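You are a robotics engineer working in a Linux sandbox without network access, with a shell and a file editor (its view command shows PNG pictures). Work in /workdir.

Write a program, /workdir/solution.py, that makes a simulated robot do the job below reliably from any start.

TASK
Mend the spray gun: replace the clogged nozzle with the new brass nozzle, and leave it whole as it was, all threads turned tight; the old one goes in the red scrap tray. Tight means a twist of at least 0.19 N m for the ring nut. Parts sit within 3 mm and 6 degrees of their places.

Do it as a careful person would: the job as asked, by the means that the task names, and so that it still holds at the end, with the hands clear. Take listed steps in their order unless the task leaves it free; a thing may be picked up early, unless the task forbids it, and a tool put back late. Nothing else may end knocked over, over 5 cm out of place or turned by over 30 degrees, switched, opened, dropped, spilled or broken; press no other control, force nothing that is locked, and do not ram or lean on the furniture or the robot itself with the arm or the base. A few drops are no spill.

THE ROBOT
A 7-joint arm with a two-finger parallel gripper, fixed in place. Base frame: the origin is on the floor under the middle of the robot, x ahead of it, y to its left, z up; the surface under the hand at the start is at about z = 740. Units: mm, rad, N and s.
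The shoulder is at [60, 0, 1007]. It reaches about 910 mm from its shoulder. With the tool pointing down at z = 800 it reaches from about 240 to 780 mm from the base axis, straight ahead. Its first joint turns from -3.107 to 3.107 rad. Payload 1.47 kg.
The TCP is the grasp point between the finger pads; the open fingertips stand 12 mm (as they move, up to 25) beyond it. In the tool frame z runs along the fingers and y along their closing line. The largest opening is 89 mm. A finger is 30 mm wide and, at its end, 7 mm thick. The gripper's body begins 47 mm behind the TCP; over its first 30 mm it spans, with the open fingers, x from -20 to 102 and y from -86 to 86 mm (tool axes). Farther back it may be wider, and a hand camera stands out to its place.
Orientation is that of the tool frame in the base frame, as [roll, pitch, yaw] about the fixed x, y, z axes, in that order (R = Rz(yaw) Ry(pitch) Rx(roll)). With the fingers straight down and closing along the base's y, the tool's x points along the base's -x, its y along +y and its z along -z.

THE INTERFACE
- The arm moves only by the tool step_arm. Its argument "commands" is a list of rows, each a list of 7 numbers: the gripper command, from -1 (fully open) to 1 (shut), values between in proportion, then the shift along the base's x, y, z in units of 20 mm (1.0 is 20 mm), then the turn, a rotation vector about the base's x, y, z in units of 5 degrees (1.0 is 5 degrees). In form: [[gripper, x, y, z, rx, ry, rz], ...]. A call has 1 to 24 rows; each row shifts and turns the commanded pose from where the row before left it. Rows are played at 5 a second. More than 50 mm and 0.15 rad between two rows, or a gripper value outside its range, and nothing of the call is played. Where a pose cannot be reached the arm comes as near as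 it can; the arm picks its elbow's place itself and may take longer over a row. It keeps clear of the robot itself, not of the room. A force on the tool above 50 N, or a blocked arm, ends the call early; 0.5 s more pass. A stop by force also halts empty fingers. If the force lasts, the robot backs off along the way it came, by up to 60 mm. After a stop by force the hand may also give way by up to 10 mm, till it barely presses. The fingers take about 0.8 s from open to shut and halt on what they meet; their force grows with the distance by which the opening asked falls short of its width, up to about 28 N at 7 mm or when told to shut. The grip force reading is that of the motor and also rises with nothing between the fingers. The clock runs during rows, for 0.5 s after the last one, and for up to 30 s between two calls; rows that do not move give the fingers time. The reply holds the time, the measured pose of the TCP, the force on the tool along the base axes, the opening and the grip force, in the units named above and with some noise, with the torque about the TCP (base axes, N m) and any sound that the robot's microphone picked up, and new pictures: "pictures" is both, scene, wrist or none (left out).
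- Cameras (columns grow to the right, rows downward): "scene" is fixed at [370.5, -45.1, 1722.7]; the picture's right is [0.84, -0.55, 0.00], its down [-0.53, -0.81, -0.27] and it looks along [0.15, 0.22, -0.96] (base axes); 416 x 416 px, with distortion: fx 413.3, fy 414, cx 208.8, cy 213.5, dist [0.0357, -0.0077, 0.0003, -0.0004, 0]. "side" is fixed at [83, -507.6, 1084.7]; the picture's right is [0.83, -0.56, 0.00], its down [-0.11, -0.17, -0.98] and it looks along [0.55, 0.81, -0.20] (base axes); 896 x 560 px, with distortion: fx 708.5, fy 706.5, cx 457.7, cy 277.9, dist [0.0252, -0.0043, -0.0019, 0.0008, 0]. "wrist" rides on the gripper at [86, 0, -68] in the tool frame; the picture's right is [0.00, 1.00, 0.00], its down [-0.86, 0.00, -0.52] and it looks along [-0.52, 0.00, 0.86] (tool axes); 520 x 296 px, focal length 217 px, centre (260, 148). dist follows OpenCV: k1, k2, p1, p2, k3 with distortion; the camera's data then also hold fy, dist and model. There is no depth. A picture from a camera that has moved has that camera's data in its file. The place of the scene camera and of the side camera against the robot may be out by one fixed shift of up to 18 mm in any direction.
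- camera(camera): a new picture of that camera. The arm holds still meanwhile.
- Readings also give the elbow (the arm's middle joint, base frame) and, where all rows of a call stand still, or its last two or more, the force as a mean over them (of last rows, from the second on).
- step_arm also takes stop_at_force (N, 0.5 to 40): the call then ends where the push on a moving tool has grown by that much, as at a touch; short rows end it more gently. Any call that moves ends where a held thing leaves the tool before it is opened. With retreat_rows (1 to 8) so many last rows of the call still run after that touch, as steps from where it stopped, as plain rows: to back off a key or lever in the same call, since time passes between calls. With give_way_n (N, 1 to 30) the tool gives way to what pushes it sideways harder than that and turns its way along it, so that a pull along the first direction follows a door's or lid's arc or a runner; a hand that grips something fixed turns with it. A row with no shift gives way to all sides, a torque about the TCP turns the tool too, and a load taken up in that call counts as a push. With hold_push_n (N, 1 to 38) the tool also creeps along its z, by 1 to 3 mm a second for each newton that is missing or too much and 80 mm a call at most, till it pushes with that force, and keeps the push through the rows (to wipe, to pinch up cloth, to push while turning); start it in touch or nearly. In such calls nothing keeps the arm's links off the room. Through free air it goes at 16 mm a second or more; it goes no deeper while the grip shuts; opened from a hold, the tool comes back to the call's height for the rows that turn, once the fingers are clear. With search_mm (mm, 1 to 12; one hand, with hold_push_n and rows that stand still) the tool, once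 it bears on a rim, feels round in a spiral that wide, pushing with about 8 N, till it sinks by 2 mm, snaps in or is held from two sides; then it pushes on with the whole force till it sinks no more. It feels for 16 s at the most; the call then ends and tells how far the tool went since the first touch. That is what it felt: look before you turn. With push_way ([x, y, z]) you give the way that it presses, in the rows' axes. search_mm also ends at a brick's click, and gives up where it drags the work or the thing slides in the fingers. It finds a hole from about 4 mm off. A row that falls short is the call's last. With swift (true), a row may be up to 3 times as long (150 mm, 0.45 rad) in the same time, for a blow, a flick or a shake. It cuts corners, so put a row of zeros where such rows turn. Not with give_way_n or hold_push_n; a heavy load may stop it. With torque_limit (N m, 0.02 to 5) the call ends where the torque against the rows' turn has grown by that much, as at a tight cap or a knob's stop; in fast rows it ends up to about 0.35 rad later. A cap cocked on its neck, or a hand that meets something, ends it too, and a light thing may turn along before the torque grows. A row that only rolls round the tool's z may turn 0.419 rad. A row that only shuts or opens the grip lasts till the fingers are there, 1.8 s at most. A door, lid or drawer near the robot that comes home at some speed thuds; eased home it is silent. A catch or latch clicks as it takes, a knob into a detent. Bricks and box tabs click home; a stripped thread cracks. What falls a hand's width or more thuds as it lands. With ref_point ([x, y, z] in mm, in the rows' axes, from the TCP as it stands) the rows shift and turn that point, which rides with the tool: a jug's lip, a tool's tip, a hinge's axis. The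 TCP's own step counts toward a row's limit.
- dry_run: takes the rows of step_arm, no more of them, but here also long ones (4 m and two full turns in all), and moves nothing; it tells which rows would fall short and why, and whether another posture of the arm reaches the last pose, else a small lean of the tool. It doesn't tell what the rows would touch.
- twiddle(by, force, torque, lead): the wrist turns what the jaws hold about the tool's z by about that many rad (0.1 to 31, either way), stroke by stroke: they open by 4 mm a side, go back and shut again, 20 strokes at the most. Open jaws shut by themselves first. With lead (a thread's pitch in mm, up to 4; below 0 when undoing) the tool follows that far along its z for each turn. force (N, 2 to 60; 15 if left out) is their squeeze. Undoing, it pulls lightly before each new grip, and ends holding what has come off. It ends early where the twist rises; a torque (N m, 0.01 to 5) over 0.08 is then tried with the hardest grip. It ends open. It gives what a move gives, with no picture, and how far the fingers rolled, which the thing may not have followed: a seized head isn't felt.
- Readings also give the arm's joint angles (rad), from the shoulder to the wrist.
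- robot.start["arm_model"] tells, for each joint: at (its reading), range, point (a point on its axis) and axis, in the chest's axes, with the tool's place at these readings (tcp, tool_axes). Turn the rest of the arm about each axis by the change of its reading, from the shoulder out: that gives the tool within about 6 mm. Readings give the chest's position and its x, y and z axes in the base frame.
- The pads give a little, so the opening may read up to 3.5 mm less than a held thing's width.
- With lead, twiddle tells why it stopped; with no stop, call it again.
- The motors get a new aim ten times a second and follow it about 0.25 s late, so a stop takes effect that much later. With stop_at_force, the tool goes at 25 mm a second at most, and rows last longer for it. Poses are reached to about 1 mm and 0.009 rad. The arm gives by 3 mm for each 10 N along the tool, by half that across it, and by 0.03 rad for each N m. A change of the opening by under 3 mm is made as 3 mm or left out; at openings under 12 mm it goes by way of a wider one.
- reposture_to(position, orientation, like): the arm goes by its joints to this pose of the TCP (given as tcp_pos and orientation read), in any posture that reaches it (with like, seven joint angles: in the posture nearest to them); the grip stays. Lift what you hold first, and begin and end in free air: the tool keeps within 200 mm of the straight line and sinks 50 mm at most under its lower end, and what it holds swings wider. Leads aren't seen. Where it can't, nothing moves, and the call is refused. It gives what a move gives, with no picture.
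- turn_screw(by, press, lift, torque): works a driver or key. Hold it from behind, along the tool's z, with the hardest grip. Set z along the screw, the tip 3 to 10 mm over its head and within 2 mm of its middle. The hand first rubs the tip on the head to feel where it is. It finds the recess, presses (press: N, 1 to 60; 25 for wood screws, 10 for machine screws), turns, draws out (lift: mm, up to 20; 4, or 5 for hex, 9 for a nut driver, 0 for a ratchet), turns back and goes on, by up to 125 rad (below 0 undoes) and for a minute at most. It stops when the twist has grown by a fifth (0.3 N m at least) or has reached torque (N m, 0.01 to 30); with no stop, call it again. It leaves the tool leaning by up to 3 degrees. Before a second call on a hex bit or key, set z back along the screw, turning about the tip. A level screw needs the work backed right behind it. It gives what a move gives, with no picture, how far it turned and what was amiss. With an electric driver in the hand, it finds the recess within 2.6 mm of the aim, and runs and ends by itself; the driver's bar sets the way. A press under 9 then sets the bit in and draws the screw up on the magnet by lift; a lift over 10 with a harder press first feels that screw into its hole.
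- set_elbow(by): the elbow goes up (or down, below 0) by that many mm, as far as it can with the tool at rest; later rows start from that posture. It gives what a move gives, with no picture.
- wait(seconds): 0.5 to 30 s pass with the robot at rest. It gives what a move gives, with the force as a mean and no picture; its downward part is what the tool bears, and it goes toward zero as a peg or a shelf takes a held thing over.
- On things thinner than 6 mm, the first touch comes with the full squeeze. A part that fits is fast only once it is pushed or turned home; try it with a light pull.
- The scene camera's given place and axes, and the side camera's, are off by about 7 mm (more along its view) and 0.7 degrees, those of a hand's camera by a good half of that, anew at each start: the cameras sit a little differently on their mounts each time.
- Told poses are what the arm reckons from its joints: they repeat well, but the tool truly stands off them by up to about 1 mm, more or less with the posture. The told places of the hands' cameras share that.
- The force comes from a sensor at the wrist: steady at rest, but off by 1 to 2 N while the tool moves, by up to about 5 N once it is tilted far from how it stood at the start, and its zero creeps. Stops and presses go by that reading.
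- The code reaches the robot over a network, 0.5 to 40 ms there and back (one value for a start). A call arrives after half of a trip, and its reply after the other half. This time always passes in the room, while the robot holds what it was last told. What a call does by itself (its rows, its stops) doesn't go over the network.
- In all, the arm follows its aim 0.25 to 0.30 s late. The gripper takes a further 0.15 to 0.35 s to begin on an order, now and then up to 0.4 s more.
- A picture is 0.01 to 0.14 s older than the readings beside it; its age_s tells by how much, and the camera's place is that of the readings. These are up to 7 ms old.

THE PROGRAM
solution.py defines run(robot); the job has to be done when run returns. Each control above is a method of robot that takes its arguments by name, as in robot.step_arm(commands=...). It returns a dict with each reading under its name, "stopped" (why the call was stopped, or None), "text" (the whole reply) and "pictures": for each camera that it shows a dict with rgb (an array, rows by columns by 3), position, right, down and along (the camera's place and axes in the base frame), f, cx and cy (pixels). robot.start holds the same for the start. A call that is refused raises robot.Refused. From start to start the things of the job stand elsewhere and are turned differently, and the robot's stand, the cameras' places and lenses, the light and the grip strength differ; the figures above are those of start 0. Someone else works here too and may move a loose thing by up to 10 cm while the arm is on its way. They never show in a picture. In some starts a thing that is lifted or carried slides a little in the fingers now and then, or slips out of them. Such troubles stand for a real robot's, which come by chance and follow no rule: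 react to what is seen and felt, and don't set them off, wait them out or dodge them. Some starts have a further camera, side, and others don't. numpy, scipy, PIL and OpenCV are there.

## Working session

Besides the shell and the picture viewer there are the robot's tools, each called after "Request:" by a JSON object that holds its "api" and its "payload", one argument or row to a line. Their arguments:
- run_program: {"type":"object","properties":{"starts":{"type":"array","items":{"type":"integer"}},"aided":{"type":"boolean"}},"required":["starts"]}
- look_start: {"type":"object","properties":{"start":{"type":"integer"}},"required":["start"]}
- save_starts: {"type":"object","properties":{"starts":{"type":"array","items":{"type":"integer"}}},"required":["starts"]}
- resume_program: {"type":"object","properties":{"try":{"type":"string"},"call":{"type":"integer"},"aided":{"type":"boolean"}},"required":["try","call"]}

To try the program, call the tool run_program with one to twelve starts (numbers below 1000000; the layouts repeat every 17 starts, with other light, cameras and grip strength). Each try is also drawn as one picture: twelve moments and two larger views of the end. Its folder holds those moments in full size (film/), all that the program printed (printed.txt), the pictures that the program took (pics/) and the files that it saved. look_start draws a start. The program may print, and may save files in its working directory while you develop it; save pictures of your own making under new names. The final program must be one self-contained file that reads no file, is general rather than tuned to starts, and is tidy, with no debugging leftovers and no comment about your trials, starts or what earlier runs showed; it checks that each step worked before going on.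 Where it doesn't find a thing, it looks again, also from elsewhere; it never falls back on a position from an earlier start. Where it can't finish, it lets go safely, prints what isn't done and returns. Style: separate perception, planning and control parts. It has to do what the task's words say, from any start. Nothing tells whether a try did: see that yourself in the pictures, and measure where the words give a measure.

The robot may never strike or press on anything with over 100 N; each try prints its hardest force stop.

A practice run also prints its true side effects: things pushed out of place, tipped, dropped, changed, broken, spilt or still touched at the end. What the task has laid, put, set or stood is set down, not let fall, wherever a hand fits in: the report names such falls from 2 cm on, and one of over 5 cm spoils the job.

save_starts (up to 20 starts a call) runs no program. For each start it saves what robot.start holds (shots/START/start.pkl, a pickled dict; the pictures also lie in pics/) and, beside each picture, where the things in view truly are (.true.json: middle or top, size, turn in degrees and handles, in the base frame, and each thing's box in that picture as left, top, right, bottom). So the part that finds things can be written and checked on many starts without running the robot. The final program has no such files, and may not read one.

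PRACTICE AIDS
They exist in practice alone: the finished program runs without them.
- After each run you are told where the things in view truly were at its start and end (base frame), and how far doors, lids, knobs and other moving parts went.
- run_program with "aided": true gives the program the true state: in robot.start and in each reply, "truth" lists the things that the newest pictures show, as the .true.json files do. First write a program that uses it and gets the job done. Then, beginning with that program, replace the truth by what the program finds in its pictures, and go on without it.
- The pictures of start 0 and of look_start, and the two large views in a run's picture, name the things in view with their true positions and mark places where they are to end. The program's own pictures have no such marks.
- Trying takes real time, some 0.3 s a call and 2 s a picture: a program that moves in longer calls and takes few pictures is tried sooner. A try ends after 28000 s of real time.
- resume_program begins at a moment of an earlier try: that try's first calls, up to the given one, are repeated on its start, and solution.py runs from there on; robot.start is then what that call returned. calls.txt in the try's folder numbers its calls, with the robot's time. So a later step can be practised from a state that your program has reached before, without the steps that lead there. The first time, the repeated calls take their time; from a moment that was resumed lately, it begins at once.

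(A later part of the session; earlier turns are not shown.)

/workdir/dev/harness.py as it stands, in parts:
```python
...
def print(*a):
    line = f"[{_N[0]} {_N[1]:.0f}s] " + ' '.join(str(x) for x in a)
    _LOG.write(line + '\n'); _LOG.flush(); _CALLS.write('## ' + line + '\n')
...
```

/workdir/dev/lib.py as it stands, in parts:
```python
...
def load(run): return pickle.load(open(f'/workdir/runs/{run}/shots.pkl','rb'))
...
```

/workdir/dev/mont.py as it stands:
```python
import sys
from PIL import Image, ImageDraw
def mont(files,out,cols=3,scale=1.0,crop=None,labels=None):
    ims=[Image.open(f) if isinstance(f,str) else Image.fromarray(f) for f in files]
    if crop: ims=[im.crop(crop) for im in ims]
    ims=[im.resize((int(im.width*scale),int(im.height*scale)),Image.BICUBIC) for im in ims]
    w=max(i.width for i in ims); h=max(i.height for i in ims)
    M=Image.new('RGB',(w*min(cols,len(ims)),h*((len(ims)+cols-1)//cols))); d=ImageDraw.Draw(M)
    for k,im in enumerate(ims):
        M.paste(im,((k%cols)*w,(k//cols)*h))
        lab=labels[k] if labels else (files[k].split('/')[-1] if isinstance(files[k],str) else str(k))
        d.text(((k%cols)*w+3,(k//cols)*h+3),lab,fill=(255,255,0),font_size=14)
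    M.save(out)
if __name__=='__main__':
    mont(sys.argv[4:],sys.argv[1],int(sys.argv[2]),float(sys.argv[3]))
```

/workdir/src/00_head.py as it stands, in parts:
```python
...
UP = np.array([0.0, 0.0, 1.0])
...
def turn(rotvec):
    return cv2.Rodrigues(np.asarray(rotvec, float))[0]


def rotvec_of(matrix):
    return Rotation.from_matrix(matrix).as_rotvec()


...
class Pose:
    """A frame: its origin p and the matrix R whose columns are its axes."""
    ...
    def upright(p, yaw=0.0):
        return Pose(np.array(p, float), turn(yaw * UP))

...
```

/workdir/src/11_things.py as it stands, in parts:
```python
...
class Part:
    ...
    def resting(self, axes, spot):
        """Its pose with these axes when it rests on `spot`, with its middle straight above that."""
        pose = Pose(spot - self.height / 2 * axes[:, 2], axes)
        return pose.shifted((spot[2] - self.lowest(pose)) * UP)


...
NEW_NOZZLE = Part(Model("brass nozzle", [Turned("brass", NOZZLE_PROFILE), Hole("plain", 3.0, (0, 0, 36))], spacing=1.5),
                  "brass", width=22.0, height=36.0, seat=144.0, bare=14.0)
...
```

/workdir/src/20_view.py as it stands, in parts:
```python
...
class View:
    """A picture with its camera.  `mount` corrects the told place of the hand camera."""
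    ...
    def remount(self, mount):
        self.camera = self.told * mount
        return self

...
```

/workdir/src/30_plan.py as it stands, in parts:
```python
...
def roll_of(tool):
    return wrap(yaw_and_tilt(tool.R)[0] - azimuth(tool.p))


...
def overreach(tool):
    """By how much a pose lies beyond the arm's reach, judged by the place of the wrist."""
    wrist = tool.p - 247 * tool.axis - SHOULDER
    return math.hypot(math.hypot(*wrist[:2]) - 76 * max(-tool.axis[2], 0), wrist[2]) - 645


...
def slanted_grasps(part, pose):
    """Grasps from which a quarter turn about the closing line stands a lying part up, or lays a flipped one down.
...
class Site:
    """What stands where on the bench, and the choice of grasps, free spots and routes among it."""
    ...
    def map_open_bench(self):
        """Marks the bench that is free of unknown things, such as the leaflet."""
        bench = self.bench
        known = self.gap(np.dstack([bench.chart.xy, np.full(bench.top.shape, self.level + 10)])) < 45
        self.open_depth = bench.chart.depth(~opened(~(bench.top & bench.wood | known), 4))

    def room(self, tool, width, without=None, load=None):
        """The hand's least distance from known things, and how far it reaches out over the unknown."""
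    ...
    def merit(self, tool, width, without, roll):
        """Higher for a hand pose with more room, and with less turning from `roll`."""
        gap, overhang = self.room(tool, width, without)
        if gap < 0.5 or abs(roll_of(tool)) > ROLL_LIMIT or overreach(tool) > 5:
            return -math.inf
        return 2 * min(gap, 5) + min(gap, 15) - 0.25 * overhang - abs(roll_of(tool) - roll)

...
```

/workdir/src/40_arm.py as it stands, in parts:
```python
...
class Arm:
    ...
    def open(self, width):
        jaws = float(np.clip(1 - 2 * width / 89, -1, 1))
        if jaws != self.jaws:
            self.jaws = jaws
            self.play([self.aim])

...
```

```bash
cd /workdir/runs; cut -c1-200 011_start0/log.txt; echo; cut -c1-200 011_start5/log.txt | grep -v -e unscrew -e pull
```

```text
[14 21s] calib [ 2.  -1.5  1.7] 738.8644562839005 [510.9 198.6 738.9]
[16 29s] gun [510.5 199.3 738.9] [-0.4  0.6  0. ] -79.6 0.6
[18 33s] gun [510.1 198.2 738.9] [-0.4 -1.   0. ] -79.4 0.53
[20 37s] gun [511.  198.3 738.9] [0.8 0.1 0. ] -79.9 0.52
[20 37s] calib [ 1.8 -1.7  1.7] 739.1423627633018 [510.7 198.6 739.7]
[24 49s] examine brass nozzle [544.  427.  738.9] [array([547. , 430. , 739.1])] 0.68
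[24 49s] located brass nozzle [545.9 429.  757.8] 0.6 36
[27 56s] gun [510.5 198.8 739.7] [-0.2  0.2  0. ] -79.5 0.61
[32 65s] unscrew [509.  198.6 907.5] [511.7 196.7 908.4] [ 0.6 -5.6  0.4]
[34 67s]    pull [511.7 196.6 908.4] [ 4.3 -1.2 -5.7]
[39 76s] unscrew [509.1 197.2 909.4] [510.3 197.8 910.4] [ 0.  -3.4  0.2]
[41 77s]    pull [510.3 197.8 910.4] [ 2.3  0.3 -6.1]
[46 86s] unscrew [509.1 196.3 911.4] [509.8 198.2 912.6] [-2.2  0.3  0.8]
[48 88s]    pull [509.8 198.2 912.6] [ 2.3  1.2 -5.6]
[53 97s] unscrew [508.6 196.4 913.3] [509.9 198.1 913.9] [-0.6 -0.5 -0.5]
[54 98s]    pull [509.8 198.  913.9] [ 1.5  0.4 -7.8]
[59 107s] unscrew [508.6 196.4 915.2] [510.1 198.1 916.7] [ 0.6 -0.5  0.3]
[60 108s]    pull [510.1 198.1 916.7] [ 3.   0.6 -5.4]
[65 117s] unscrew [508.6 196.4 917.1] [509.8 197.9 918.1] [ 0.5 -0.1 -0.6]
[66 118s]    pull [509.6 198.1 921. ] [ 0.  -0.3 -0.4]
[68 122s] hold ring nut [ 1.7  0.  13.8] [-0.1  0.6 14.5] [0.1 0.  0. ] 0.49
[71 129s] set down ring nut True [1.4 1.2 0.8]
[76 136s] gun [510.5 198.9 739.7] [0.  0.1 0. ] -79.7 0.54
[85 148s] hold air cap [ 0.5  0.  13.6] [ 1.5  0.6 12.9] [ 0.1 -4.  -0.3] 0.43
[88 154s] set down air cap True [-0.3 -0.6 -0.5]
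[93 162s] gun [510.6 198.8 739.7] [ 0.1 -0.   0. ] -79.9 0.46
[103 177s] tray (array([-0.5,  1.4,  0.3]), 0.54)
[105 181s] set down clogged nozzle True [ 0.8 -0.5  1.1]
[109 190s] pick brass nozzle [-0.1  0.2  0. ] 0.67 1.02 [6.7 0. ]
[118 201s] the brass nozzle has slipped out
[122 207s] examine brass nozzle [546.  429.3 739.1] [array([568. , 436. , 739.1])] 0.62
[122 207s] located brass nozzle [568.8 432.7 750. ] 87.8 12
[122 207s] not done: there is no room to take the brass nozzle
[122 207s] END cpu 12

[14 22s] calib [ 0.2  1.  -6.6] 740.1196667545104 [ 537.5 -168.1  740.1]
[16 30s] gun [ 536.9 -168.7  740.1] [-0.7 -0.6  0. ] -160.4 0.49
[18 34s] gun [ 536.8 -168.4  740.1] [-0.1  0.3  0. ] -160.0 0.55
[20 38s] gun [ 536.9 -168.2  740.1] [0.1 0.2 0. ] -160.2 0.58
[20 38s] calib [ 0.2  1.1 -6.5] 740.3241659969638 [ 536.9 -168.4  740.6]
[24 49s] examine brass nozzle [637.   55.  740.1] [array([637. ,  55. , 740.3])] 0.63
[24 49s] located brass nozzle [639.   49.3 750.8] 91.1 -13
[28 58s] gun [ 537.  -168.2  740.6] [0.1 0.3 0. ] -160.1 0.59
[67 124s] hold ring nut [-0.6  0.  13.2] [-1.6  0.9 14.2] [-0.1  1.3 -0. ] 0.33
[70 131s] set down ring nut True [-2.5  1.1  0.4]
[75 138s] gun [ 536.9 -168.1  740.6] [-0.1  0.1  0. ] -160.4 0.53
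[84 150s] hold air cap [-0.4  0.  14. ] [-0.3  0.8 13.6] [ 0.2 -0.1  3.9] 0.4
[87 157s] set down air cap True [ 0.3 -0.1  1. ]
[92 165s] gun [ 537.2 -168.2  740.6] [ 0.2 -0.1  0. ] -160.3 0.51
[102 180s] tray (array([-0.4,  0.8,  0.2]), 0.63)
[104 184s] set down clogged nozzle True [-0.4  0.5  1.5]
[108 192s] pick brass nozzle [-0.3 -0.3  0. ] 0.63 -0.3 [5.2 0. ]
[117 203s] hold brass nozzle [-0.   0.  16.2] [-0.6  0.1 16.9] [-0.  1.  0.] 0.52
[120 208s] set down brass nozzle True [ 0.2 -0.3 -1.2]
[126 217s] examine brass nozzle [470.2 159.7 740.3] [array([472. , 163. , 740.3]), array([586. , 124. , 740.3])] 0.58
[126 217s] located brass nozzle [470.7 159.4 750.5] 88.6 18
[128 223s] pick brass nozzle [-0.1  0.   0. ] 0.55 -0.06 [33.7  0. ]
[137 233s] hold brass nozzle [-0. -0. 16.] [-0.6  0.7 16.4] [-0.  -0.4  0. ] 0.54
[140 238s] set down brass nozzle True [ 0.1  0.6 -1.1]
[146 247s] examine brass nozzle [470.1 160.6 740.3] [array([472. , 166. , 740.3]), array([586. , 124. , 740.3])] 0.59
[146 247s] located brass nozzle [471.2 161.1 750.7] 88.8 18
[148 252s] pick brass nozzle [-0.6 -0.2  0. ] 0.54 -0.06 [34.5  0. ]
[157 263s] hold brass nozzle [-0.1  0.  16.4] [-0.4  0.6 16.8] [-0.  -0.3  0. ] 0.55
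[160 267s] set down brass nozzle True [ 0.5  0.6 -1. ]
[166 276s] examine brass nozzle [470.5 160.6 740.3] [array([472. , 166. , 740.3])] 0.59
[166 276s] located brass nozzle [470.9 160.5 750.9] 88.9 18
[168 281s] pick brass nozzle [-0.1  0.2  0. ] 0.56 -0.06 [34.5  0. ]
[174 289s] hold brass nozzle [-0.5 -0.  16.7] [-0.9  0.6 17.1] [-0.  -0.4 -0. ] 0.53
[177 294s] set down brass nozzle True [ 0.5  0.2 -0.9]
[183 304s] examine brass nozzle [470.4 180.2 740.3] [array([472. , 184. , 740.3]), array([577. , 112. , 740.3]), array([577. , 112. , 748.8])] 0.61
[183 304s] located brass nozzle [471.5 180.6 750.5] 88.7 -12
[185 310s] pick brass nozzle [-0.3 -0.   0. ] 0.73 -0.63 [37.  0.]
[194 320s] hold brass nozzle [-0.3 -0.  16.1] [-1.1  0.4 16.7] [ 0.  -0.4  0. ] 0.51
[197 324s] set down brass nozzle True [ 0.7 -0.5 -1.4]
[203 333s] examine brass nozzle [470.7 179.5 740.3] [array([472. , 184. , 740.3]), array([574. , 112. , 740.3]), array([574. , 112. , 748.8]), array([586. , 124. , 740.3])] 0.6
[203 333s] located brass nozzle [471.1 179.3 750.2] 88.7 -14
[205 340s] pick brass nozzle [-0.2  0.3  0. ] 0.73 -0.65 [36.4  0. ]
[214 350s] hold brass nozzle [ 0.3  0.  16.4] [ 0.1  0.1 16.4] [-0.  -0.1 -0. ] 0.53
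[217 354s] set down brass nozzle True [-0.5 -0.  -1.3]
[223 363s] examine brass nozzle [469.5 180.  740.3] [array([472. , 184. , 740.3]), array([586. , 127. , 740.3]), array([577. , 112. , 740.3]), array([577. , 112. , 748.8])] 0.61
[223 363s] located brass nozzle [470.2 179.4 750.7] 88.7 -14
[225 370s] pick brass nozzle [-0.3  0.4  0. ] 0.7 -0.66 [36.9  0. ]
[234 380s] hold brass nozzle [-0.4  0.  15.9] [-0.4 -0.1 17.1] [-0.   0.1  0. ] 0.51
[237 384s] set down brass nozzle True [ 0.   0.7 -0.9]
[243 393s] examine brass nozzle [470.  180.7 740.3] [array([472. , 184. , 740.3]), array([589. , 109. , 740.3]), array([589. , 109. , 748.8]), array([580. , 127. , 740.3])] 0.59
[243 393s] located brass nozzle [470.1 180.  750.4] 89.2 -15
[245 399s] pick brass nozzle [0.1 0.1 0. ] 0.7 -0.67 [37.2  0. ]
[254 410s] hold brass nozzle [ 0.  -0.  16.2] [-0.7  0.3 16.5] [-0.   0.4  0. ] 0.52
[257 414s] set down brass nozzle True [ 0.2  0.4 -1.2]
[259 417s] not done: the brass nozzle can't be stood up
[259 417s] END cpu 22
```

```bash
cd /workdir/dev && cat >> lib.py <<'EOF'
def rec(run): return pickle.load(open(f'/workdir/runs/{run}/rec.pkl','rb'))
def rpose(r): return Pose(np.array(r['tcp_pos'],float),Rotation.from_euler('xyz',r['orientation']).as_matrix())
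def rview(r,mount=None):
    v=View(r['pictures']['wrist'],rpose(r),r['width'])
    return v.remount(mount) if mount else v
EOF
python - <<'EOF'
from lib import *
for run in ('011_start0','011_start5'):
    R=rec(run); aim=rpose(R[0][2])
    for k,(name,kw,r) in enumerate(R[1:30],1):
        if name=='camera': continue
        for row in kw.get('commands',[]): aim=Pose(aim.p+np.array(row[1:4])*20,turn(np.radians(np.array(row[4:])*5))@aim.R)
        if k<4 or k%2==0: print(k,name,rpose(r).p-aim.p,1000*rotvec_of(rpose(r).R@aim.R.T),r['stopped'] or '')
    print(R[1][2]['text'][-300:])
site=Site(); site.gun=Pose.upright((536,-168,740),-2.8); site.bench.top[:]=True; site.bench.wood=site.bench.top; site.map_open_bench()
pose=NEW_NOZZLE.resting(turn(0.3*UP)@turn([0,math.pi/2,0]),np.array([470,160,740.]))
for ts in slanted_grasps(NEW_NOZZLE,pose):
    for t in ts: print(t.p,roll_of(t),site.room(t,36,NEW_NOZZLE),overreach(t),site.merit(t,36,NEW_NOZZLE,0))
EOF
```

```text
1 set_elbow [ 0.  -0.1 -0.1] [0. 0. 0.] 
2 step_arm [ 0.1 -0.1  0. ] [0. 0. 0.] 
4 step_arm [ 0.1 -0.1  0. ] [0. 0. 0.] 
6 step_arm [ 0.43  0.11 -0.  ] [ 1.41 -0.51  0.64] 
8 step_arm [0.77 0.65 0.5 ] [3.5  0.73 4.83] 
10 step_arm [0.17 0.35 0.5 ] [0.79 1.8  3.6 ] 
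12 step_arm [0.77 0.35 0.6 ] [ 2.87  2.03 -0.17] 
14 step_arm [ 1.2   1.79 -0.  ] [-1.58  1.18 -3.46] 
16 step_arm [1.19 1.47 0.14] [ 1.99 -0.44 -0.94] 
18 step_arm [1.6  1.92 0.04] [-1.63  1.97  0.52] 
20 step_arm [2.36 1.65 0.24] [ 0.15 -3.59 -1.85] 
22 step_arm [2.   1.6  0.94] [ 1.33  2.18 -0.91] 
24 step_arm [1.9  1.9  0.24] [ 0.84 -1.86  1.09] 
26 step_arm [0.56 1.44 0.48] [-0.05 -3.59  0.07] 
28 step_arm [1.2  0.72 0.97] [-0.02 -1.59  1.45] 
 [-0.02, -0.02, 0.01]
width: 88.9
finger_force: 0.1
joint angles: [1.096, -0.405, -0.51, 1.915, -0.194, 1.585, -2.522]
elbow: [48.9, -77.0, 1293.9]
out of reach, approached as far as the arm can: row 1
chest position: [0.0, 0.0, 1006.8]
chest axes: [[1.0, 0.0, 0.0], [0.0, 1.0, 0.0], [0.0, 0.0, 1.0]]
1 set_elbow [0. 0. 0.] [0. 0. 0.] 
2 step_arm [ 0.  -0.1  0. ] [0. 0. 0.] 
4 step_arm [0. 0. 0.] [0. 0. 0.] 
6 step_arm [-0.54  0.41  0.3 ] [-1.34 -5.94  0.65] 
8 step_arm [-0.35  0.49 -0.1 ] [-0.52 -0.41 -0.01] 
10 step_arm [-0.55 -0.11  0.1 ] [0.47 5.5  1.39] 
12 step_arm [-0.15  0.39  0.2 ] [ 2.27 -2.77  1.16] 
14 step_arm [-1.16  0.77  0.4 ] [-1.09 -2.31 -0.85] 
16 step_arm [-1.04  0.64 -0.22] [ 0.32 -3.58 -1.46] 
18 step_arm [-1.77  1.1  -0.32] [-1.71  1.9   3.02] 
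20 step_arm [-1.61  0.52 -0.22] [-3.98 -0.72  0.54] 
22 step_arm [-1.5   0.5   0.28] [ 2.5  -0.52  1.96] 
24 step_arm [-1.8   0.   -0.32] [-0.76 -1.72 -5.03] 
26 step_arm [-2.26  0.89 -0.12] [ 1.86 -0.85 -4.24] 
28 step_arm [-2.1   1.23  0.08] [ 1.02 -1.82 -4.5 ] 
ent: [-0.02, -0.02, 0.0]
width: 88.9
finger_force: 0.0
joint angles: [-1.216, -0.204, 0.005, 1.777, 0.002, 1.569, 1.93]
elbow: [58.1, 7.0, 1305.0]
out of reach, approached as far as the arm can: row 1
chest position: [-0.0, 0.1, 1006.9]
chest axes: [[1.0, 0.0, 0.0], [0.0, 1.0, 0.0], [0.0, 0.0, 1.0]]
[482.69 163.93 771.27] -0.06995775356275535 (np.float64(25.1379117594297), np.float64(0.0)) -120.32294550369954 24.930042246437246
[485.55 164.81 768.29] 3.0720926511230617 (np.float64(35.30508853301933), np.float64(0.0)) -14.569448077815537 -inf
```

```bash
cd /workdir/dev && python - <<'EOF'
from lib import *
for q in (None,0.005,0.01,0.025,0.05):
  o=[]
  for run in ('011_start0','011_start5','009_start0'):
    R=rec(run); aim=rpose(R[0][2]); E=[]
    for k,(name,kw,r) in enumerate(R[1:22],1):
        if name=='camera': continue
        for row in kw.get('commands',[]):
            d=np.array(row[1:4]); d=d if q is None else np.round(d/q)*q
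            aim=Pose(aim.p+d*20,turn(np.radians(np.array(row[4:])*5))@aim.R)
        if k>13: E.append(rpose(r).p-aim.p)
    o.append(np.mean(E,0))
  print(q,o)
R=rec('011_start0'); aim=rpose(R[0][2])
for k,(name,kw,r) in enumerate(R[1:22],1):
    if name=='camera': continue
    for row in kw.get('commands',[]): aim=Pose(aim.p+np.array(row[1:4])*20,turn(np.radians(np.array(row[4:])*5))@aim.R)
    print(k,len(kw.get('commands',[])),rpose(r).p-aim.p,[l for l in r['text'].split('\n') if ':' not in l[:16] or 'reach' in l][:2])
EOF
```

```text
None [array([1.71, 1.68, 0.19]), array([-1.45,  0.76, -0.03]), array([1.21, 1.34, 0.4 ])]
0.005 [array([0.27, 0.05, 0.12]), array([-0.19,  0.07, -0.05]), array([0.04, 0.12, 0.12])]
0.01 [array([ 2.38,  1.37, -0.23]), array([-4.16, -0.03, -0.05]), array([3.4 , 0.19, 0.12])]
0.025 [array([ 0.42, -0.1 ,  0.22]), array([ 2.66, -2.7 ,  0.85]), array([ 2.04, -0.94, -1.58])]
0.05 [array([10.93,  7.28,  0.97]), array([-5.46, -5.32, -4.15]), array([13.85,  4.06,  0.92])]
1 0 [ 0.  -0.1 -0.1] ['out of reach, approached as far as the arm can: row 1']
2 1 [ 0.1 -0.1  0. ] ["joints allow a turn about the tool's z of: [5.934, -1.571]"]
4 1 [ 0.1 -0.1  0. ] ["joints allow a turn about the tool's z of: [5.934, -1.571]"]
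5 5 [ 0.83 -0.39  0.3 ] ["joints allow a turn about the tool's z of: [6.109, -0.524]"]
6 1 [ 0.43  0.11 -0.  ] ["joints allow a turn about the tool's z of: [6.109, -0.524]"]
7 13 [1.07 0.55 0.8 ] ["joints allow a turn about the tool's z of: [4.014, -1.92]"]
8 1 [0.77 0.65 0.5 ] ["joints allow a turn about the tool's z of: [4.014, -1.92]"]
9 13 [0.17 0.15 0.6 ] ["joints allow a turn about the tool's z of: [3.316, -3.84]"]
10 1 [0.17 0.35 0.5 ] ["joints allow a turn about the tool's z of: [3.316, -3.84]"]
11 13 [0.77 0.55 0.7 ] ["joints allow a turn about the tool's z of: [1.92, -4.189]"]
12 1 [0.77 0.35 0.6 ] ["joints allow a turn about the tool's z of: [1.92, -4.189]"]
13 13 [ 1.3   1.69 -0.  ] ["joints allow a turn about the tool's z of: [0.698, -5.411]"]
14 1 [ 1.2   1.79 -0.  ] ["joints allow a turn about the tool's z of: [0.698, -5.411]"]
15 11 [1.49 1.57 0.44] ["joints allow a turn about the tool's z of: [1.047, -5.061]"]
16 1 [1.19 1.47 0.14] ["joints allow a turn about the tool's z of: [1.047, -5.061]"]
17 14 [1.6  1.92 0.04] ["joints allow a turn about the tool's z of: [2.618, -3.491]"]
18 1 [1.6  1.92 0.04] ["joints allow a turn about the tool's z of: [2.618, -3.491]"]
19 14 [2.36 1.65 0.14] ["joints allow a turn about the tool's z of: [4.189, -1.745]"]
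20 1 [2.36 1.65 0.24] ["joints allow a turn about the tool's z of: [4.189, -1.745]"]
21 13 [1.9  1.5  0.54] ["joints allow a turn about the tool's z of: [4.712, -2.094]"]
```

```bash
cd /workdir && ls -la . src dev runs && cat dev/build.sh dev/harness.py dev/lib.py && wc -l src/*.py
```

```text
.:
total 108
drwxr-xr-x  9 agent agent  4096 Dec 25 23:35 .
drwxr-xr-x 22 root  root   4096 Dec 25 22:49 ..
drwxr-xr-x  2 agent agent  4096 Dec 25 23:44 __pycache__
drwxr-xr-x  2 agent agent  4096 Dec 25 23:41 dev
drwxr-xr-x  2 agent agent  4096 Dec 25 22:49 pics
drwxr-xr-x 21 agent agent  4096 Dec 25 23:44 runs
drwxr-xr-x 19 agent agent  4096 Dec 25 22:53 shots
-rw-r--r--  1 agent agent 73680 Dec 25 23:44 solution.py
drwxr-xr-x  2 agent agent  4096 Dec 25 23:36 src
drwxr-xr-x  3 agent agent  4096 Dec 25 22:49 start0

dev:
total 1204
drwxr-xr-x 2 agent agent   4096 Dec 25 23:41 .
drwxr-xr-x 9 agent agent   4096 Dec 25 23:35 ..
-rw-r--r-- 1 agent agent   4080 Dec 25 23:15 base.py
-rwxr-xr-x 1 agent agent    160 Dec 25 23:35 build.sh
-rw-r--r-- 1 agent agent 957111 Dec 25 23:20 calib.pkl
-rw-r--r-- 1 agent agent 146483 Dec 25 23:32 calib5.pkl
-rw-r--r-- 1 agent agent    582 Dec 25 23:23 dims.json
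-rw-r--r-- 1 agent agent    597 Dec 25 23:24 dims2.json
-rw-r--r-- 1 agent agent    771 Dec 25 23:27 dims4.json
-rw-r--r-- 1 agent agent    886 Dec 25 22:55 e1.py
-rw-r--r-- 1 agent agent   1056 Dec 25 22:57 e2.py
-rw-r--r-- 1 agent agent   1157 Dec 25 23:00 e3.py
-rw-r--r-- 1 agent agent   2035 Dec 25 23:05 e4.py
-rw-r--r-- 1 agent agent   2231 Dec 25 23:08 e5.py
-rw-r--r-- 1 agent agent   1089 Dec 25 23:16 e6.py
-rw-r--r-- 1 agent agent   1766 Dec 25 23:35 harness.py
-rw-r--r-- 1 agent agent   2165 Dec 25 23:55 lib.py
-rw-r--r-- 1 agent agent    855 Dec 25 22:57 mont.py
-rwxr-xr-x 1 agent agent    123 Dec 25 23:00 pp.sh
-rw-r--r-- 1 agent agent    103 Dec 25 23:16 quiet.py
-rw-r--r-- 1 agent agent    927 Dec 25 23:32 t_bench.py
-rw-r--r-- 1 agent agent   1238 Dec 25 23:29 t_board.py
-rw-r--r-- 1 agent agent    404 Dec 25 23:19 t_calib.py
-rw-r--r-- 1 agent agent   3925 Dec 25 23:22 t_dims.py
-rw-r--r-- 1 agent agent   1881 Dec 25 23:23 t_dims2.py
-rw-r--r-- 1 agent agent   1169 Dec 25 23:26 t_dims3.py
-rw-r--r-- 1 agent agent   2920 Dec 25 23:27 t_dims4.py
-rw-r--r-- 1 agent agent   1781 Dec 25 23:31 t_find.py
-rw-r--r-- 1 agent agent    503 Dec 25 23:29 t_fing.py
-rw-r--r-- 1 agent agent   1067 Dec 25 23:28 t_lay.py
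-rw-r--r-- 1 agent agent   1210 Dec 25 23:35 t_plan.py
-rw-r--r-- 1 agent agent   1243 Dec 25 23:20 t_rect.py
-rw-r--r-- 1 agent agent   1008 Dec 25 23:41 x1.py

runs:
total 84
drwxr-xr-x 21 agent agent 4096 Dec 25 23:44 .
drwxr-xr-x  9 agent agent 4096 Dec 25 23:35 ..
drwxr-xr-x  4 agent agent 4096 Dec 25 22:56 002_start0
drwxr-xr-x  4 agent agent 4096 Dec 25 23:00 003_start0
drwxr-xr-x  4 agent agent 4096 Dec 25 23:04 004_start0
drwxr-xr-x  4 agent agent 4096 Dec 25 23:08 005_start0
drwxr-xr-x  4 agent agent 4096 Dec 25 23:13 006_start0
drwxr-xr-x  4 agent agent 4096 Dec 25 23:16 007_start1
drwxr-xr-x  4 agent agent 4096 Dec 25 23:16 007_start11
drwxr-xr-x  4 agent agent 4096 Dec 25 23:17 008_start0
drwxr-xr-x  4 agent agent 4096 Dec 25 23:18 008_start12
drwxr-xr-x  4 agent agent 4096 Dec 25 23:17 008_start13
drwxr-xr-x  4 agent agent 4096 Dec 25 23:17 008_start2
drwxr-xr-x  4 agent agent 4096 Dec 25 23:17 008_start3
drwxr-xr-x  4 agent agent 4096 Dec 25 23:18 008_start5
drwxr-xr-x  4 agent agent 4096 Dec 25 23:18 008_start6
drwxr-xr-x  4 agent agent 4096 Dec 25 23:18 008_start9
drwxr-xr-x  4 agent agent 4096 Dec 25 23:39 009_start0
drwxr-xr-x  4 agent agent 4096 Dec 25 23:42 010_start0
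drwxr-xr-x  4 agent agent 4096 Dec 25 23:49 011_start0
drwxr-xr-x  4 agent agent 4096 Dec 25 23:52 011_start5

src:
total 104
drwxr-xr-x 2 agent agent  4096 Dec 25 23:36 .
drwxr-xr-x 9 agent agent  4096 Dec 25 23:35 ..
-rw-r--r-- 1 agent agent  3148 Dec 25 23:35 00_head.py
-rw-r--r-- 1 agent agent  6591 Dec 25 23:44 10_models.py
-rw-r--r-- 1 agent agent  4585 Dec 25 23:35 11_things.py
-rw-r--r-- 1 agent agent  4721 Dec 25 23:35 20_view.py
-rw-r--r-- 1 agent agent  6569 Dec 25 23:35 21_calib.py
-rw-r--r-- 1 agent agent  5240 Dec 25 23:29 22_fit.py
-rw-r--r-- 1 agent agent  4136 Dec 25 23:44 23_find.py
-rw-r--r-- 1 agent agent 11172 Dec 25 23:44 30_plan.py
-rw-r--r-- 1 agent agent  4190 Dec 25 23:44 40_arm.py
-rw-r--r-- 1 agent agent 21562 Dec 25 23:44 50_job.py
#!/bin/sh
cd /workdir
cat src/*.py > solution.py
[ "$1" = final ] || cat dev/harness.py $1 >> solution.py
python -m py_compile solution.py && wc -l solution.py


# ---- dev harness ----
import pickle as _pk, traceback as _tb, builtins as _bi, time as _time
np.set_printoptions(precision=1, suppress=True, linewidth=200, legacy='1.25')
_LOG = open('log.txt', 'w'); _CALLS = open('moves.txt', 'w'); _REC = []; _N = [0, 0.0]
def print(*a):
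    line = f"[{_N[0]} {_N[1]:.0f}s] " + ' '.join(str(x) for x in a)
    _LOG.write(line + '\n'); _LOG.flush(); _CALLS.write('## ' + line + '\n')
class _Proxy:
    def __init__(s, robot): s._r = robot; s.start = robot.start; s.Refused = robot.Refused; _REC.append(('start', {}, dict(robot.start)))
    def __getattr__(s, name):
        def call(**kw):
            r = getattr(s._r, name)(**kw)
            _N[0] += 1; _N[1] = r.get('t', _N[1]); rec = dict(r); _REC.append((name, kw, rec))
            opts = {k: v for k, v in kw.items() if k != 'commands'}
            T = ' | '.join(f"{t['name'][:5]} {t.get('centre')} y{t['yaw']} t{t.get('tilt')}" for t in (r.get('truth') or []) if r.get('pictures') and t['name'][:4] in ('ring', 'air ', 'bras', 'clog'))
            snd = [l for l in r['text'].split('\n') if 'sound' in l]
            _CALLS.write(f"{_N[0]} {name} n{len(kw.get('commands', []))} {opts} t{r.get('t')} {r.get('tcp_pos')} {r.get('orientation')} F{r.get('force')} M{r.get('moment')} w{r.get('width')} j7 {(r.get('joint angles') or [0]*7)[6]} {(r['stopped'] or '')[:90]} {snd or ''} {T} {r['text'][:300] if name == 'dry_run' else ''}\n"); _CALLS.flush()
            if snd: print('SOUND', snd)
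            return r
        return call
_run = run
def run(robot):
    try: _run(_Proxy(robot))
    except BaseException: print(_tb.format_exc()); _bi.print('CRASH')
    finally:
        print('END cpu', round(_time.process_time()))
        _pk.dump(_REC, open('rec.pkl', 'wb'))
import glob,pickle,sys,os,time,json
sys.path.insert(0,'/workdir/dev')
from mont import mont
for _f in sorted(glob.glob('/workdir/src/*.py')):
    exec(compile(open(_f).read(),_f,'exec'))
def view_of(s):
    r=s['read']
    if s['cam']!='wrist': return View(s['pic'])
    return View(s['pic'],Pose(np.array(r['tcp_pos'],float),Rotation.from_euler('xyz',r['orientation']).as_matrix()),r['width'])
def load(run): return pickle.load(open(f'/workdir/runs/{run}/shots.pkl','rb'))
def tru(S,name):
    for s in (S if isinstance(S,list) else [S]):
        for t in s['truth'] or []:
            if t['name']==name: return t
SURVEYS=[os.path.basename(p) for p in sorted(glob.glob('/workdir/runs/00[78]_*'))]
np.set_printoptions(precision=2,suppress=True,linewidth=170)
def overlay(v,items,scale=4,size=(130,110),centre=None,gamma=0.7,screens=()):
    """crop around first item with the outlines drawn"""
    E=[EdgeEvidence(m,p,v,screens,3) for m,p in items]
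    c=centre if centre is not None else (E[0].pixels.min(0)+E[0].pixels.max(0))/2 if len(E[0].pixels) else v.size/2
    o=np.array(c)-np.array(size)/2
    M=np.array([[scale,0,-o[0]*scale],[0,scale,-o[1]*scale]],float)
    im=cv2.warpAffine(v.rgb,M,(int(size[0]*scale),int(size[1]*scale)),flags=cv2.INTER_CUBIC)
    im=np.ascontiguousarray((255*(np.clip(im,0,255)/255)**gamma).astype(np.uint8))
    for e in E:
        for q,s in zip(e.pixels,e.support()):
            cv2.circle(im,tuple(int(round(x)) for x in (q-o)*scale),1,(0,255,0) if s>0.3 else (255,0,255),-1)
    return im
def mount_of(run):
    C=pickle.load(open('/workdir/dev/calib.pkl','rb')); st=run.split('_')[1]
    for (r,n),(p,R,z,_) in C.items():
        if r.split('_')[1]==st and n==11: return Pose(p,R),z
def tpose(t,z=740):
    h=t['size'][2]
    return Pose.upright(np.array(t['centre'])-[0,0,h/2-(z-740)],math.radians(t['yaw']))
def rec(run): return pickle.load(open(f'/workdir/runs/{run}/rec.pkl','rb'))
def rpose(r): return Pose(np.array(r['tcp_pos'],float),Rotation.from_euler('xyz',r['orientation']).as_matrix())
def rview(r,mount=None):
    v=View(r['pictures']['wrist'],rpose(r),r['width'])
    return v.remount(mount) if mount else v
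  122 src/00_head.py
  138 src/10_models.py
   94 src/11_things.py
  101 src/20_view.py
  137 src/21_calib.py
  106 src/22_fit.py
   74 src/23_find.py
  215 src/30_plan.py
  109 src/40_arm.py
  449 src/50_job.py
 1545 total
```

```bash
cd /workdir && cat src/00_head.py src/10_models.py src/11_things.py
```

```text
"""Mend the spray gun: swap its clogged nozzle for the new brass one.

The head comes apart from the top: ring nut (threaded), air cap (loose), nozzle
(a plain stem in a bore).  All places come from the cameras.  The hand camera is
first calibrated on the bench top; solid models of the parts are then fitted to
its pictures.  Units are mm, rad, N and N m, in the robot's base frame.

Parts of this file: geometry, models, perception, planning, control, the job.
"""
import copy
import functools
import itertools
import math
from dataclasses import dataclass

import cv2
import numpy as np
from scipy import ndimage, optimize
from scipy.spatial.transform import Rotation

# ============================================================================
# Geometry
# ============================================================================

UP = np.array([0.0, 0.0, 1.0])
SHOULDER = np.array([60.0, 0.0, 1007.0])


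class Trouble(Exception):
    """A step can't be finished."""


def wrap(angle, period=2 * math.pi):
    return (angle + period / 2) % period - period / 2


def unit(vector):
    return vector / np.maximum(np.linalg.norm(vector, axis=-1, keepdims=True), 1e-9)


def heading(angle):
    return np.array([math.cos(angle), math.sin(angle), 0.0])


def bearing(vector):
    return math.atan2(vector[1], vector[0])


def turn(rotvec):
    return cv2.Rodrigues(np.asarray(rotvec, float))[0]


def rotvec_of(matrix):
    return Rotation.from_matrix(matrix).as_rotvec()


def at_height(point, z):
    return np.array([point[0], point[1], z], float)


def flat_distance(a, b):
    return math.hypot(a[0] - b[0], a[1] - b[1])


def azimuth(point):
    return bearing(point - SHOULDER)


def radius_of(points):
    """The distance from the arm's upright axis."""
    return np.linalg.norm(np.asarray(points)[..., :2] - SHOULDER[:2], axis=-1)


@dataclass
class Pose:
    """A frame: its origin p and the matrix R whose columns are its axes."""
    p: np.ndarray
    R: np.ndarray

    @staticmethod
    def upright(p, yaw=0.0):
        return Pose(np.array(p, float), turn(yaw * UP))

    def apply(self, points):
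        return np.asarray(points, float) @ self.R.T + self.p

    def undo(self, points):
        return (np.asarray(points, float) - self.p) @ self.R

    def __mul__(self, other):
        return Pose(self.apply(other.p), self.R @ other.R)

    def inverse(self):
        return Pose(-self.p @ self.R, self.R.T)

    def shifted(self, offset):
        return Pose(self.p + offset, self.R)

    @property
    def yaw(self):
        return bearing(self.R[:, 0])

    @property
    def axis(self):
        return self.R[:, 2]

    @property
    def lean(self):
        """The angle between the frame's z axis and the vertical."""
        return math.acos(np.clip(self.R[2, 2], -1, 1))


def tool_axes(yaw, tilt=0.0):
    """Fingers down and the camera's side towards `yaw`; `tilt` raises the camera's side."""
    return turn(yaw * UP) @ np.diag([1.0, -1.0, -1.0]) @ turn([0.0, tilt, 0.0])


def yaw_and_tilt(axes):
    yaw = math.atan2(axes[0, 1], -axes[1, 1])
    return yaw, math.atan2(axes[:, 2] @ heading(yaw), -axes[2, 2])


# ============================================================================
# Models
# ============================================================================

def circle(radius, z, spacing):
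    """Points, tangents and outward directions around the z axis."""
    angles = np.linspace(0, 2 * math.pi, max(12, int(6.3 * radius / spacing)), endpoint=False)
    out = np.column_stack([np.cos(angles), np.sin(angles), 0 * angles])
    return radius * out + z * UP, np.cross(UP, out), out


class Solid:
    """A simple solid of one colour, within the box low..high of its own frame `place`."""

    def __init__(self, colour, low, high, place):
        self.colour, self.low, self.high = colour, np.array(low, float), np.array(high, float)
        self.place = place or Pose.upright((0, 0, 0))

    def raised(self, by):
        solid = copy.copy(self)
        solid.place = self.place.shifted(by * UP)
        return solid

    def gap(self, points):
        """Signed distance from the solid, near enough, of points in its own frame."""
        beyond = np.maximum(self.low - points, points - self.high)
        return np.linalg.norm(np.maximum(beyond, 0), axis=-1) + np.minimum(beyond.max(-1), 0)

    def hides(self, points, eye, margin):
        """Whether the solid, grown by `margin`, lies between each point and the eye."""
        way = eye - points + 1e-9
        first, second = (self.low - margin - points) / way, (self.high + margin - points) / way
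        enter = np.maximum(np.minimum(first, second).max(-1), 0)
        leave = np.minimum(np.maximum(first, second).min(-1), 1)
        hidden = enter < leave
        shares = enter[hidden, None] + (leave - enter)[hidden, None] * np.linspace(0.02, 0.98, 25)
        along = points[hidden, None] + shares[..., None] * way[hidden, None]
        hidden[hidden] = (self.gap(along) < margin).any(-1)
        return hidden


class Block(Solid):
    def __init__(self, colour, middle, size, pitch=0.0):
        half = np.array(size, float) / 2
        super().__init__(colour, -half, half, Pose(np.array(middle, float), turn([0, pitch, 0])))

    def outline(self, eye, spacing):
        """Rows of point, tangent and outward direction along the outline seen from `eye`."""
        rows = []
        for k, (s, t) in itertools.product(range(3), itertools.product((-1, 1), repeat=2)):
            along, first, second = np.eye(3)[k], s * np.eye(3)[k - 1], t * np.eye(3)[k - 2]
            middle = (first + second) * self.high
            if ((eye - middle) @ first) * ((eye - middle) @ second) < 0:
                count = math.ceil(2 * self.high[k] / spacing)
                for share in (np.arange(count) + 0.5) / count * 2 - 1:
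                    rows.append([middle + 0.92 * share * self.high * along, along, first + second])
        return np.array(rows).reshape(-1, 3, 3)


class Turned(Solid):
    """A solid of revolution: `profile` lists (radius, z) upwards."""

    def __init__(self, colour, profile, place=None):
        self.profile = np.array(profile, float)
        radius = self.profile[:, 0].max()
        super().__init__(colour, (-radius, -radius, profile[0][1]), (radius, radius, profile[-1][1]), place)

    def gap(self, points):
        radius, z = np.hypot(points[..., 0], points[..., 1]), points[..., 2]
        aside = radius - np.interp(z, self.profile[:, 1], self.profile[:, 0])
        beyond = np.maximum(self.low[2] - z, z - self.high[2])
        return np.hypot(np.maximum(aside, 0), np.maximum(beyond, 0)) + np.minimum(np.maximum(aside, beyond), 0)

    def outline(self, eye, spacing):
        """Rows of point, tangent and outward direction along the outline seen from `eye`."""
        steps = np.diff(self.profile, axis=0)
        normals = np.vstack([[0, -1], unit(steps[:, ::-1] * [1, -1]), [0, 1]])
        rows = []
        for (radius, z), below, above in zip(self.profile, normals, normals[1:]):
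            if below[0] * above[1] - below[1] * above[0] > 0:
                points, tangents, out = circle(radius, z, spacing)
                faces = [n[0] * out + n[1] * UP for n in (below, above)]
                rim = ((eye - points) * faces[0]).sum(1) * ((eye - points) * faces[1]).sum(1) < 0
                rows += list(np.stack([points, tangents, faces[0] + faces[1]], 1)[rim])
        for (radius, z), step, (n_out, n_up) in zip(self.profile, steps, normals[1:]):
            cosine = (radius * n_out + (z - eye[2]) * n_up) / (n_out * math.hypot(*eye[:2]) + 1e-9)
            count = round(np.linalg.norm(step) / spacing)
            for side in (-1, 1) if abs(cosine) < 1 else ():
                out = heading(bearing(eye) + side * math.acos(cosine))
                along = step[0] * out + step[1] * UP
                rows += [[radius * out + z * UP + (k + 0.5) / count * along, unit(along), n_out * out + n_up * UP]
                         for k in range(count)]
        return np.array(rows).reshape(-1, 3, 3)


class Hole(Solid):
    """The rim of a round opening in a face that looks up, or down with `facing` = -1."""

    def __init__(self, colour, radius, middle, facing=1):
        place = Pose(np.array(middle, float), np.diag([1.0, facing, facing]))
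        super().__init__(colour, (0, 0, 0), (0, 0, 0), place)
        self.radius = radius

    def outline(self, eye, spacing):
        return np.stack(circle(self.radius, 0.0, min(spacing, 2.0)), 1) if eye[2] > 0 else np.zeros((0, 3, 3))


@dataclass(eq=False)
class Model:
    """A thing made of solids; its origin is the middle of its foot."""
    name: str
    solids: list
    spacing: float = 2.0

    def gap(self, pose, points):
        return np.min([s.gap((pose * s.place).undo(points)) for s in self.solids], axis=0)

    def hides(self, pose, points, eye, margin):
        hidden = np.zeros(len(points), bool)
        for solid in self.solids:
            frame = pose * solid.place
            hidden |= solid.hides(frame.undo(points), frame.undo(eye), margin)
        return hidden

    def outline(self, pose, eye):
        """Points, tangents, outward directions and colours of the edges that can be seen from `eye`."""
        parts, colours = [], []
        for solid in self.solids:
            frame = pose * solid.place
            rows = solid.outline(frame.undo(eye), self.spacing) @ frame.R.T
            rows[:, 0] += frame.p
            parts.append(rows)
            colours += [solid.colour] * len(rows)
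        rows = np.concatenate(parts)
        seen = ~self.hides(pose, rows[:, 0], eye, -0.3)
        return rows[seen, 0], rows[seen, 1], rows[seen, 2], np.array(colours)[seen]


BENCH_GUESS = 740.0   # the bench's height until it is measured
HEAD_TOP = 156.0      # the face of the gun's head, above the bench
TRAY_FLOOR = 4.0
PITCH = 3.0           # of the ring nut's right-hand thread

# The gun's origin lies on the bench under the head's axis, and its x axis runs along the handle.
PLATE = Block("green", (40, 0, 8.9), (229, 103, 9.7))
GUN = Model("spray gun", [
    PLATE,
    Turned("plain", [(28.3, 14), (28.3, 40)]),
    Turned("plain", [(17.2, 40), (17.2, 92), (22.6, 104), (22.6, 132), (25, 136), (25, 142), (20.1, 142),
                     (20.1, HEAD_TOP)]),
    Turned("plain", [(19.1, 15), (19.1, 62), (20.9, 62), (20.9, 66)],
           Pose(107.7 * UP, turn([0, -math.pi / 2, 0]))),
    Block("plain", (68.6, 0, 56.1), (115, 21.4, 32.7), pitch=0.192),
    Block("red", (60, 0, 102.9), (92, 16.2, 4.7), pitch=0.22)], spacing=4.0)
BORE = Model("bore", [Hole("black", 8.1, (0, 0, HEAD_TOP))])
AIR_INLET = Model("air inlet", [Block("brass", (140, 0, 42), (40, 20, 20))])

TRAY = Model("scrap tray", [Block("red", (0, 0, 12), (115, 96, 24))], spacing=5.0)
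BOARD = Model("spares board", [Block("plain", (0, 0, 4.3), (110, 80, 8.6)), Block("plain", (0, 0, 11.5), (90, 44, 23)),
                               Hole("black", 8.2, (25, 0, 23)), Hole("black", 8.2, (-25, 0, 23))], spacing=5.0)

NOZZLE_PROFILE = [(7.6, 0), (7.6, 10), (10.8, 11), (10.8, 24), (4.6, 36)]


@dataclass(eq=False)
class Part:
    """A part of the gun's head.  Its origin is the middle of its foot, its z axis points up on the gun."""
    model: Model
    colour: str
    width: float          # across the jaws
    height: float
    seat: float           # the height of its foot above the bench when it sits on the gun
    bare: float           # how much of it stays free below the fingertips
    keyed: bool = False   # whether it has to be in line with the gun's handle

    @property
    def name(self):
        return self.model.name

    @property
    def hold(self):
        """The height of the TCP above its foot when it is held upright."""
        return self.bare + fingertip_reach(self.width)

    def middle(self, pose):
        return pose.apply(self.height / 2 * UP)

    def on_gun(self, gun):
        return gun.shifted(self.seat * UP)

    def lowest(self, pose):
        """The height of its lowest point."""
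        rims = np.vstack([self.model.solids[0].profile, [4.0, self.height]])
        return pose.p[2] + (rims[:, 1] * math.cos(pose.lean) - rims[:, 0] * math.sin(pose.lean)).min()

    def resting(self, axes, spot):
        """Its pose with these axes when it rests on `spot`, with its middle straight above that."""
        pose = Pose(spot - self.height / 2 * axes[:, 2], axes)
        return pose.shifted((spot[2] - self.lowest(pose)) * UP)


RING = Part(Model("ring nut", [Turned("black", [(27.4, 0.5), (27.4, 17), (25.2, 17.5), (25.2, 22)]),
                               Hole("plain", 17.8, (0, 0, 22)), Hole("plain", 21.0, (0, 0, 0.5), -1)], spacing=2.5),
            "black", width=55.5, height=22.0, seat=142.0, bare=2.0)
CAP = Part(Model("air cap", [Turned("blue", [(19.6, 0), (19.6, 3.7), (16, 3.7), (16, 22), (15.2, 23.6)]),
                             Block("blue", (11.8, 0, 28), (4.8, 8.6, 13)), Block("blue", (-11.8, 0, 28), (4.8, 8.6, 13)),
                             Hole("plain", 8.1, (0, 0, 23.6))]),
           "blue", width=32.0, height=36.0, seat=HEAD_TOP, bare=7.0, keyed=True)
OLD_NOZZLE = Part(Model("clogged nozzle", [Turned("plain", NOZZLE_PROFILE)], spacing=1.5),
                  "plaster", width=22.0, height=36.0, seat=144.0, bare=14.0)
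NEW_NOZZLE = Part(Model("brass nozzle", [Turned("brass", NOZZLE_PROFILE), Hole("plain", 3.0, (0, 0, 36))], spacing=1.5),
                  "brass", width=22.0, height=36.0, seat=144.0, bare=14.0)


def gun_with(parts):
    """The gun with these parts on its head."""
    shown = [part for part in parts if part in (CAP, RING) or CAP not in parts]
    solids = [solid.raised(part.seat) for part in shown for solid in part.model.solids]
    return Model(GUN.name, GUN.solids + (solids or BORE.solids), GUN.spacing)


def fingertip_reach(width):
    """How far the fingertips stand beyond the TCP at this opening; they swing on 55 mm links."""
    return math.sqrt(55.0 ** 2 - (width / 2 - 9.0) ** 2) - 29.8


def fingers(width):
    tip = fingertip_reach(width)
    return Model("fingers", [Block("black", (0, side * (width / 2 + thick / 2), tip - back - 20), (30, thick, 40))
                             for side in (-1, 1) for thick, back in ((8, 0), (13, 15), (34, 42))])
```

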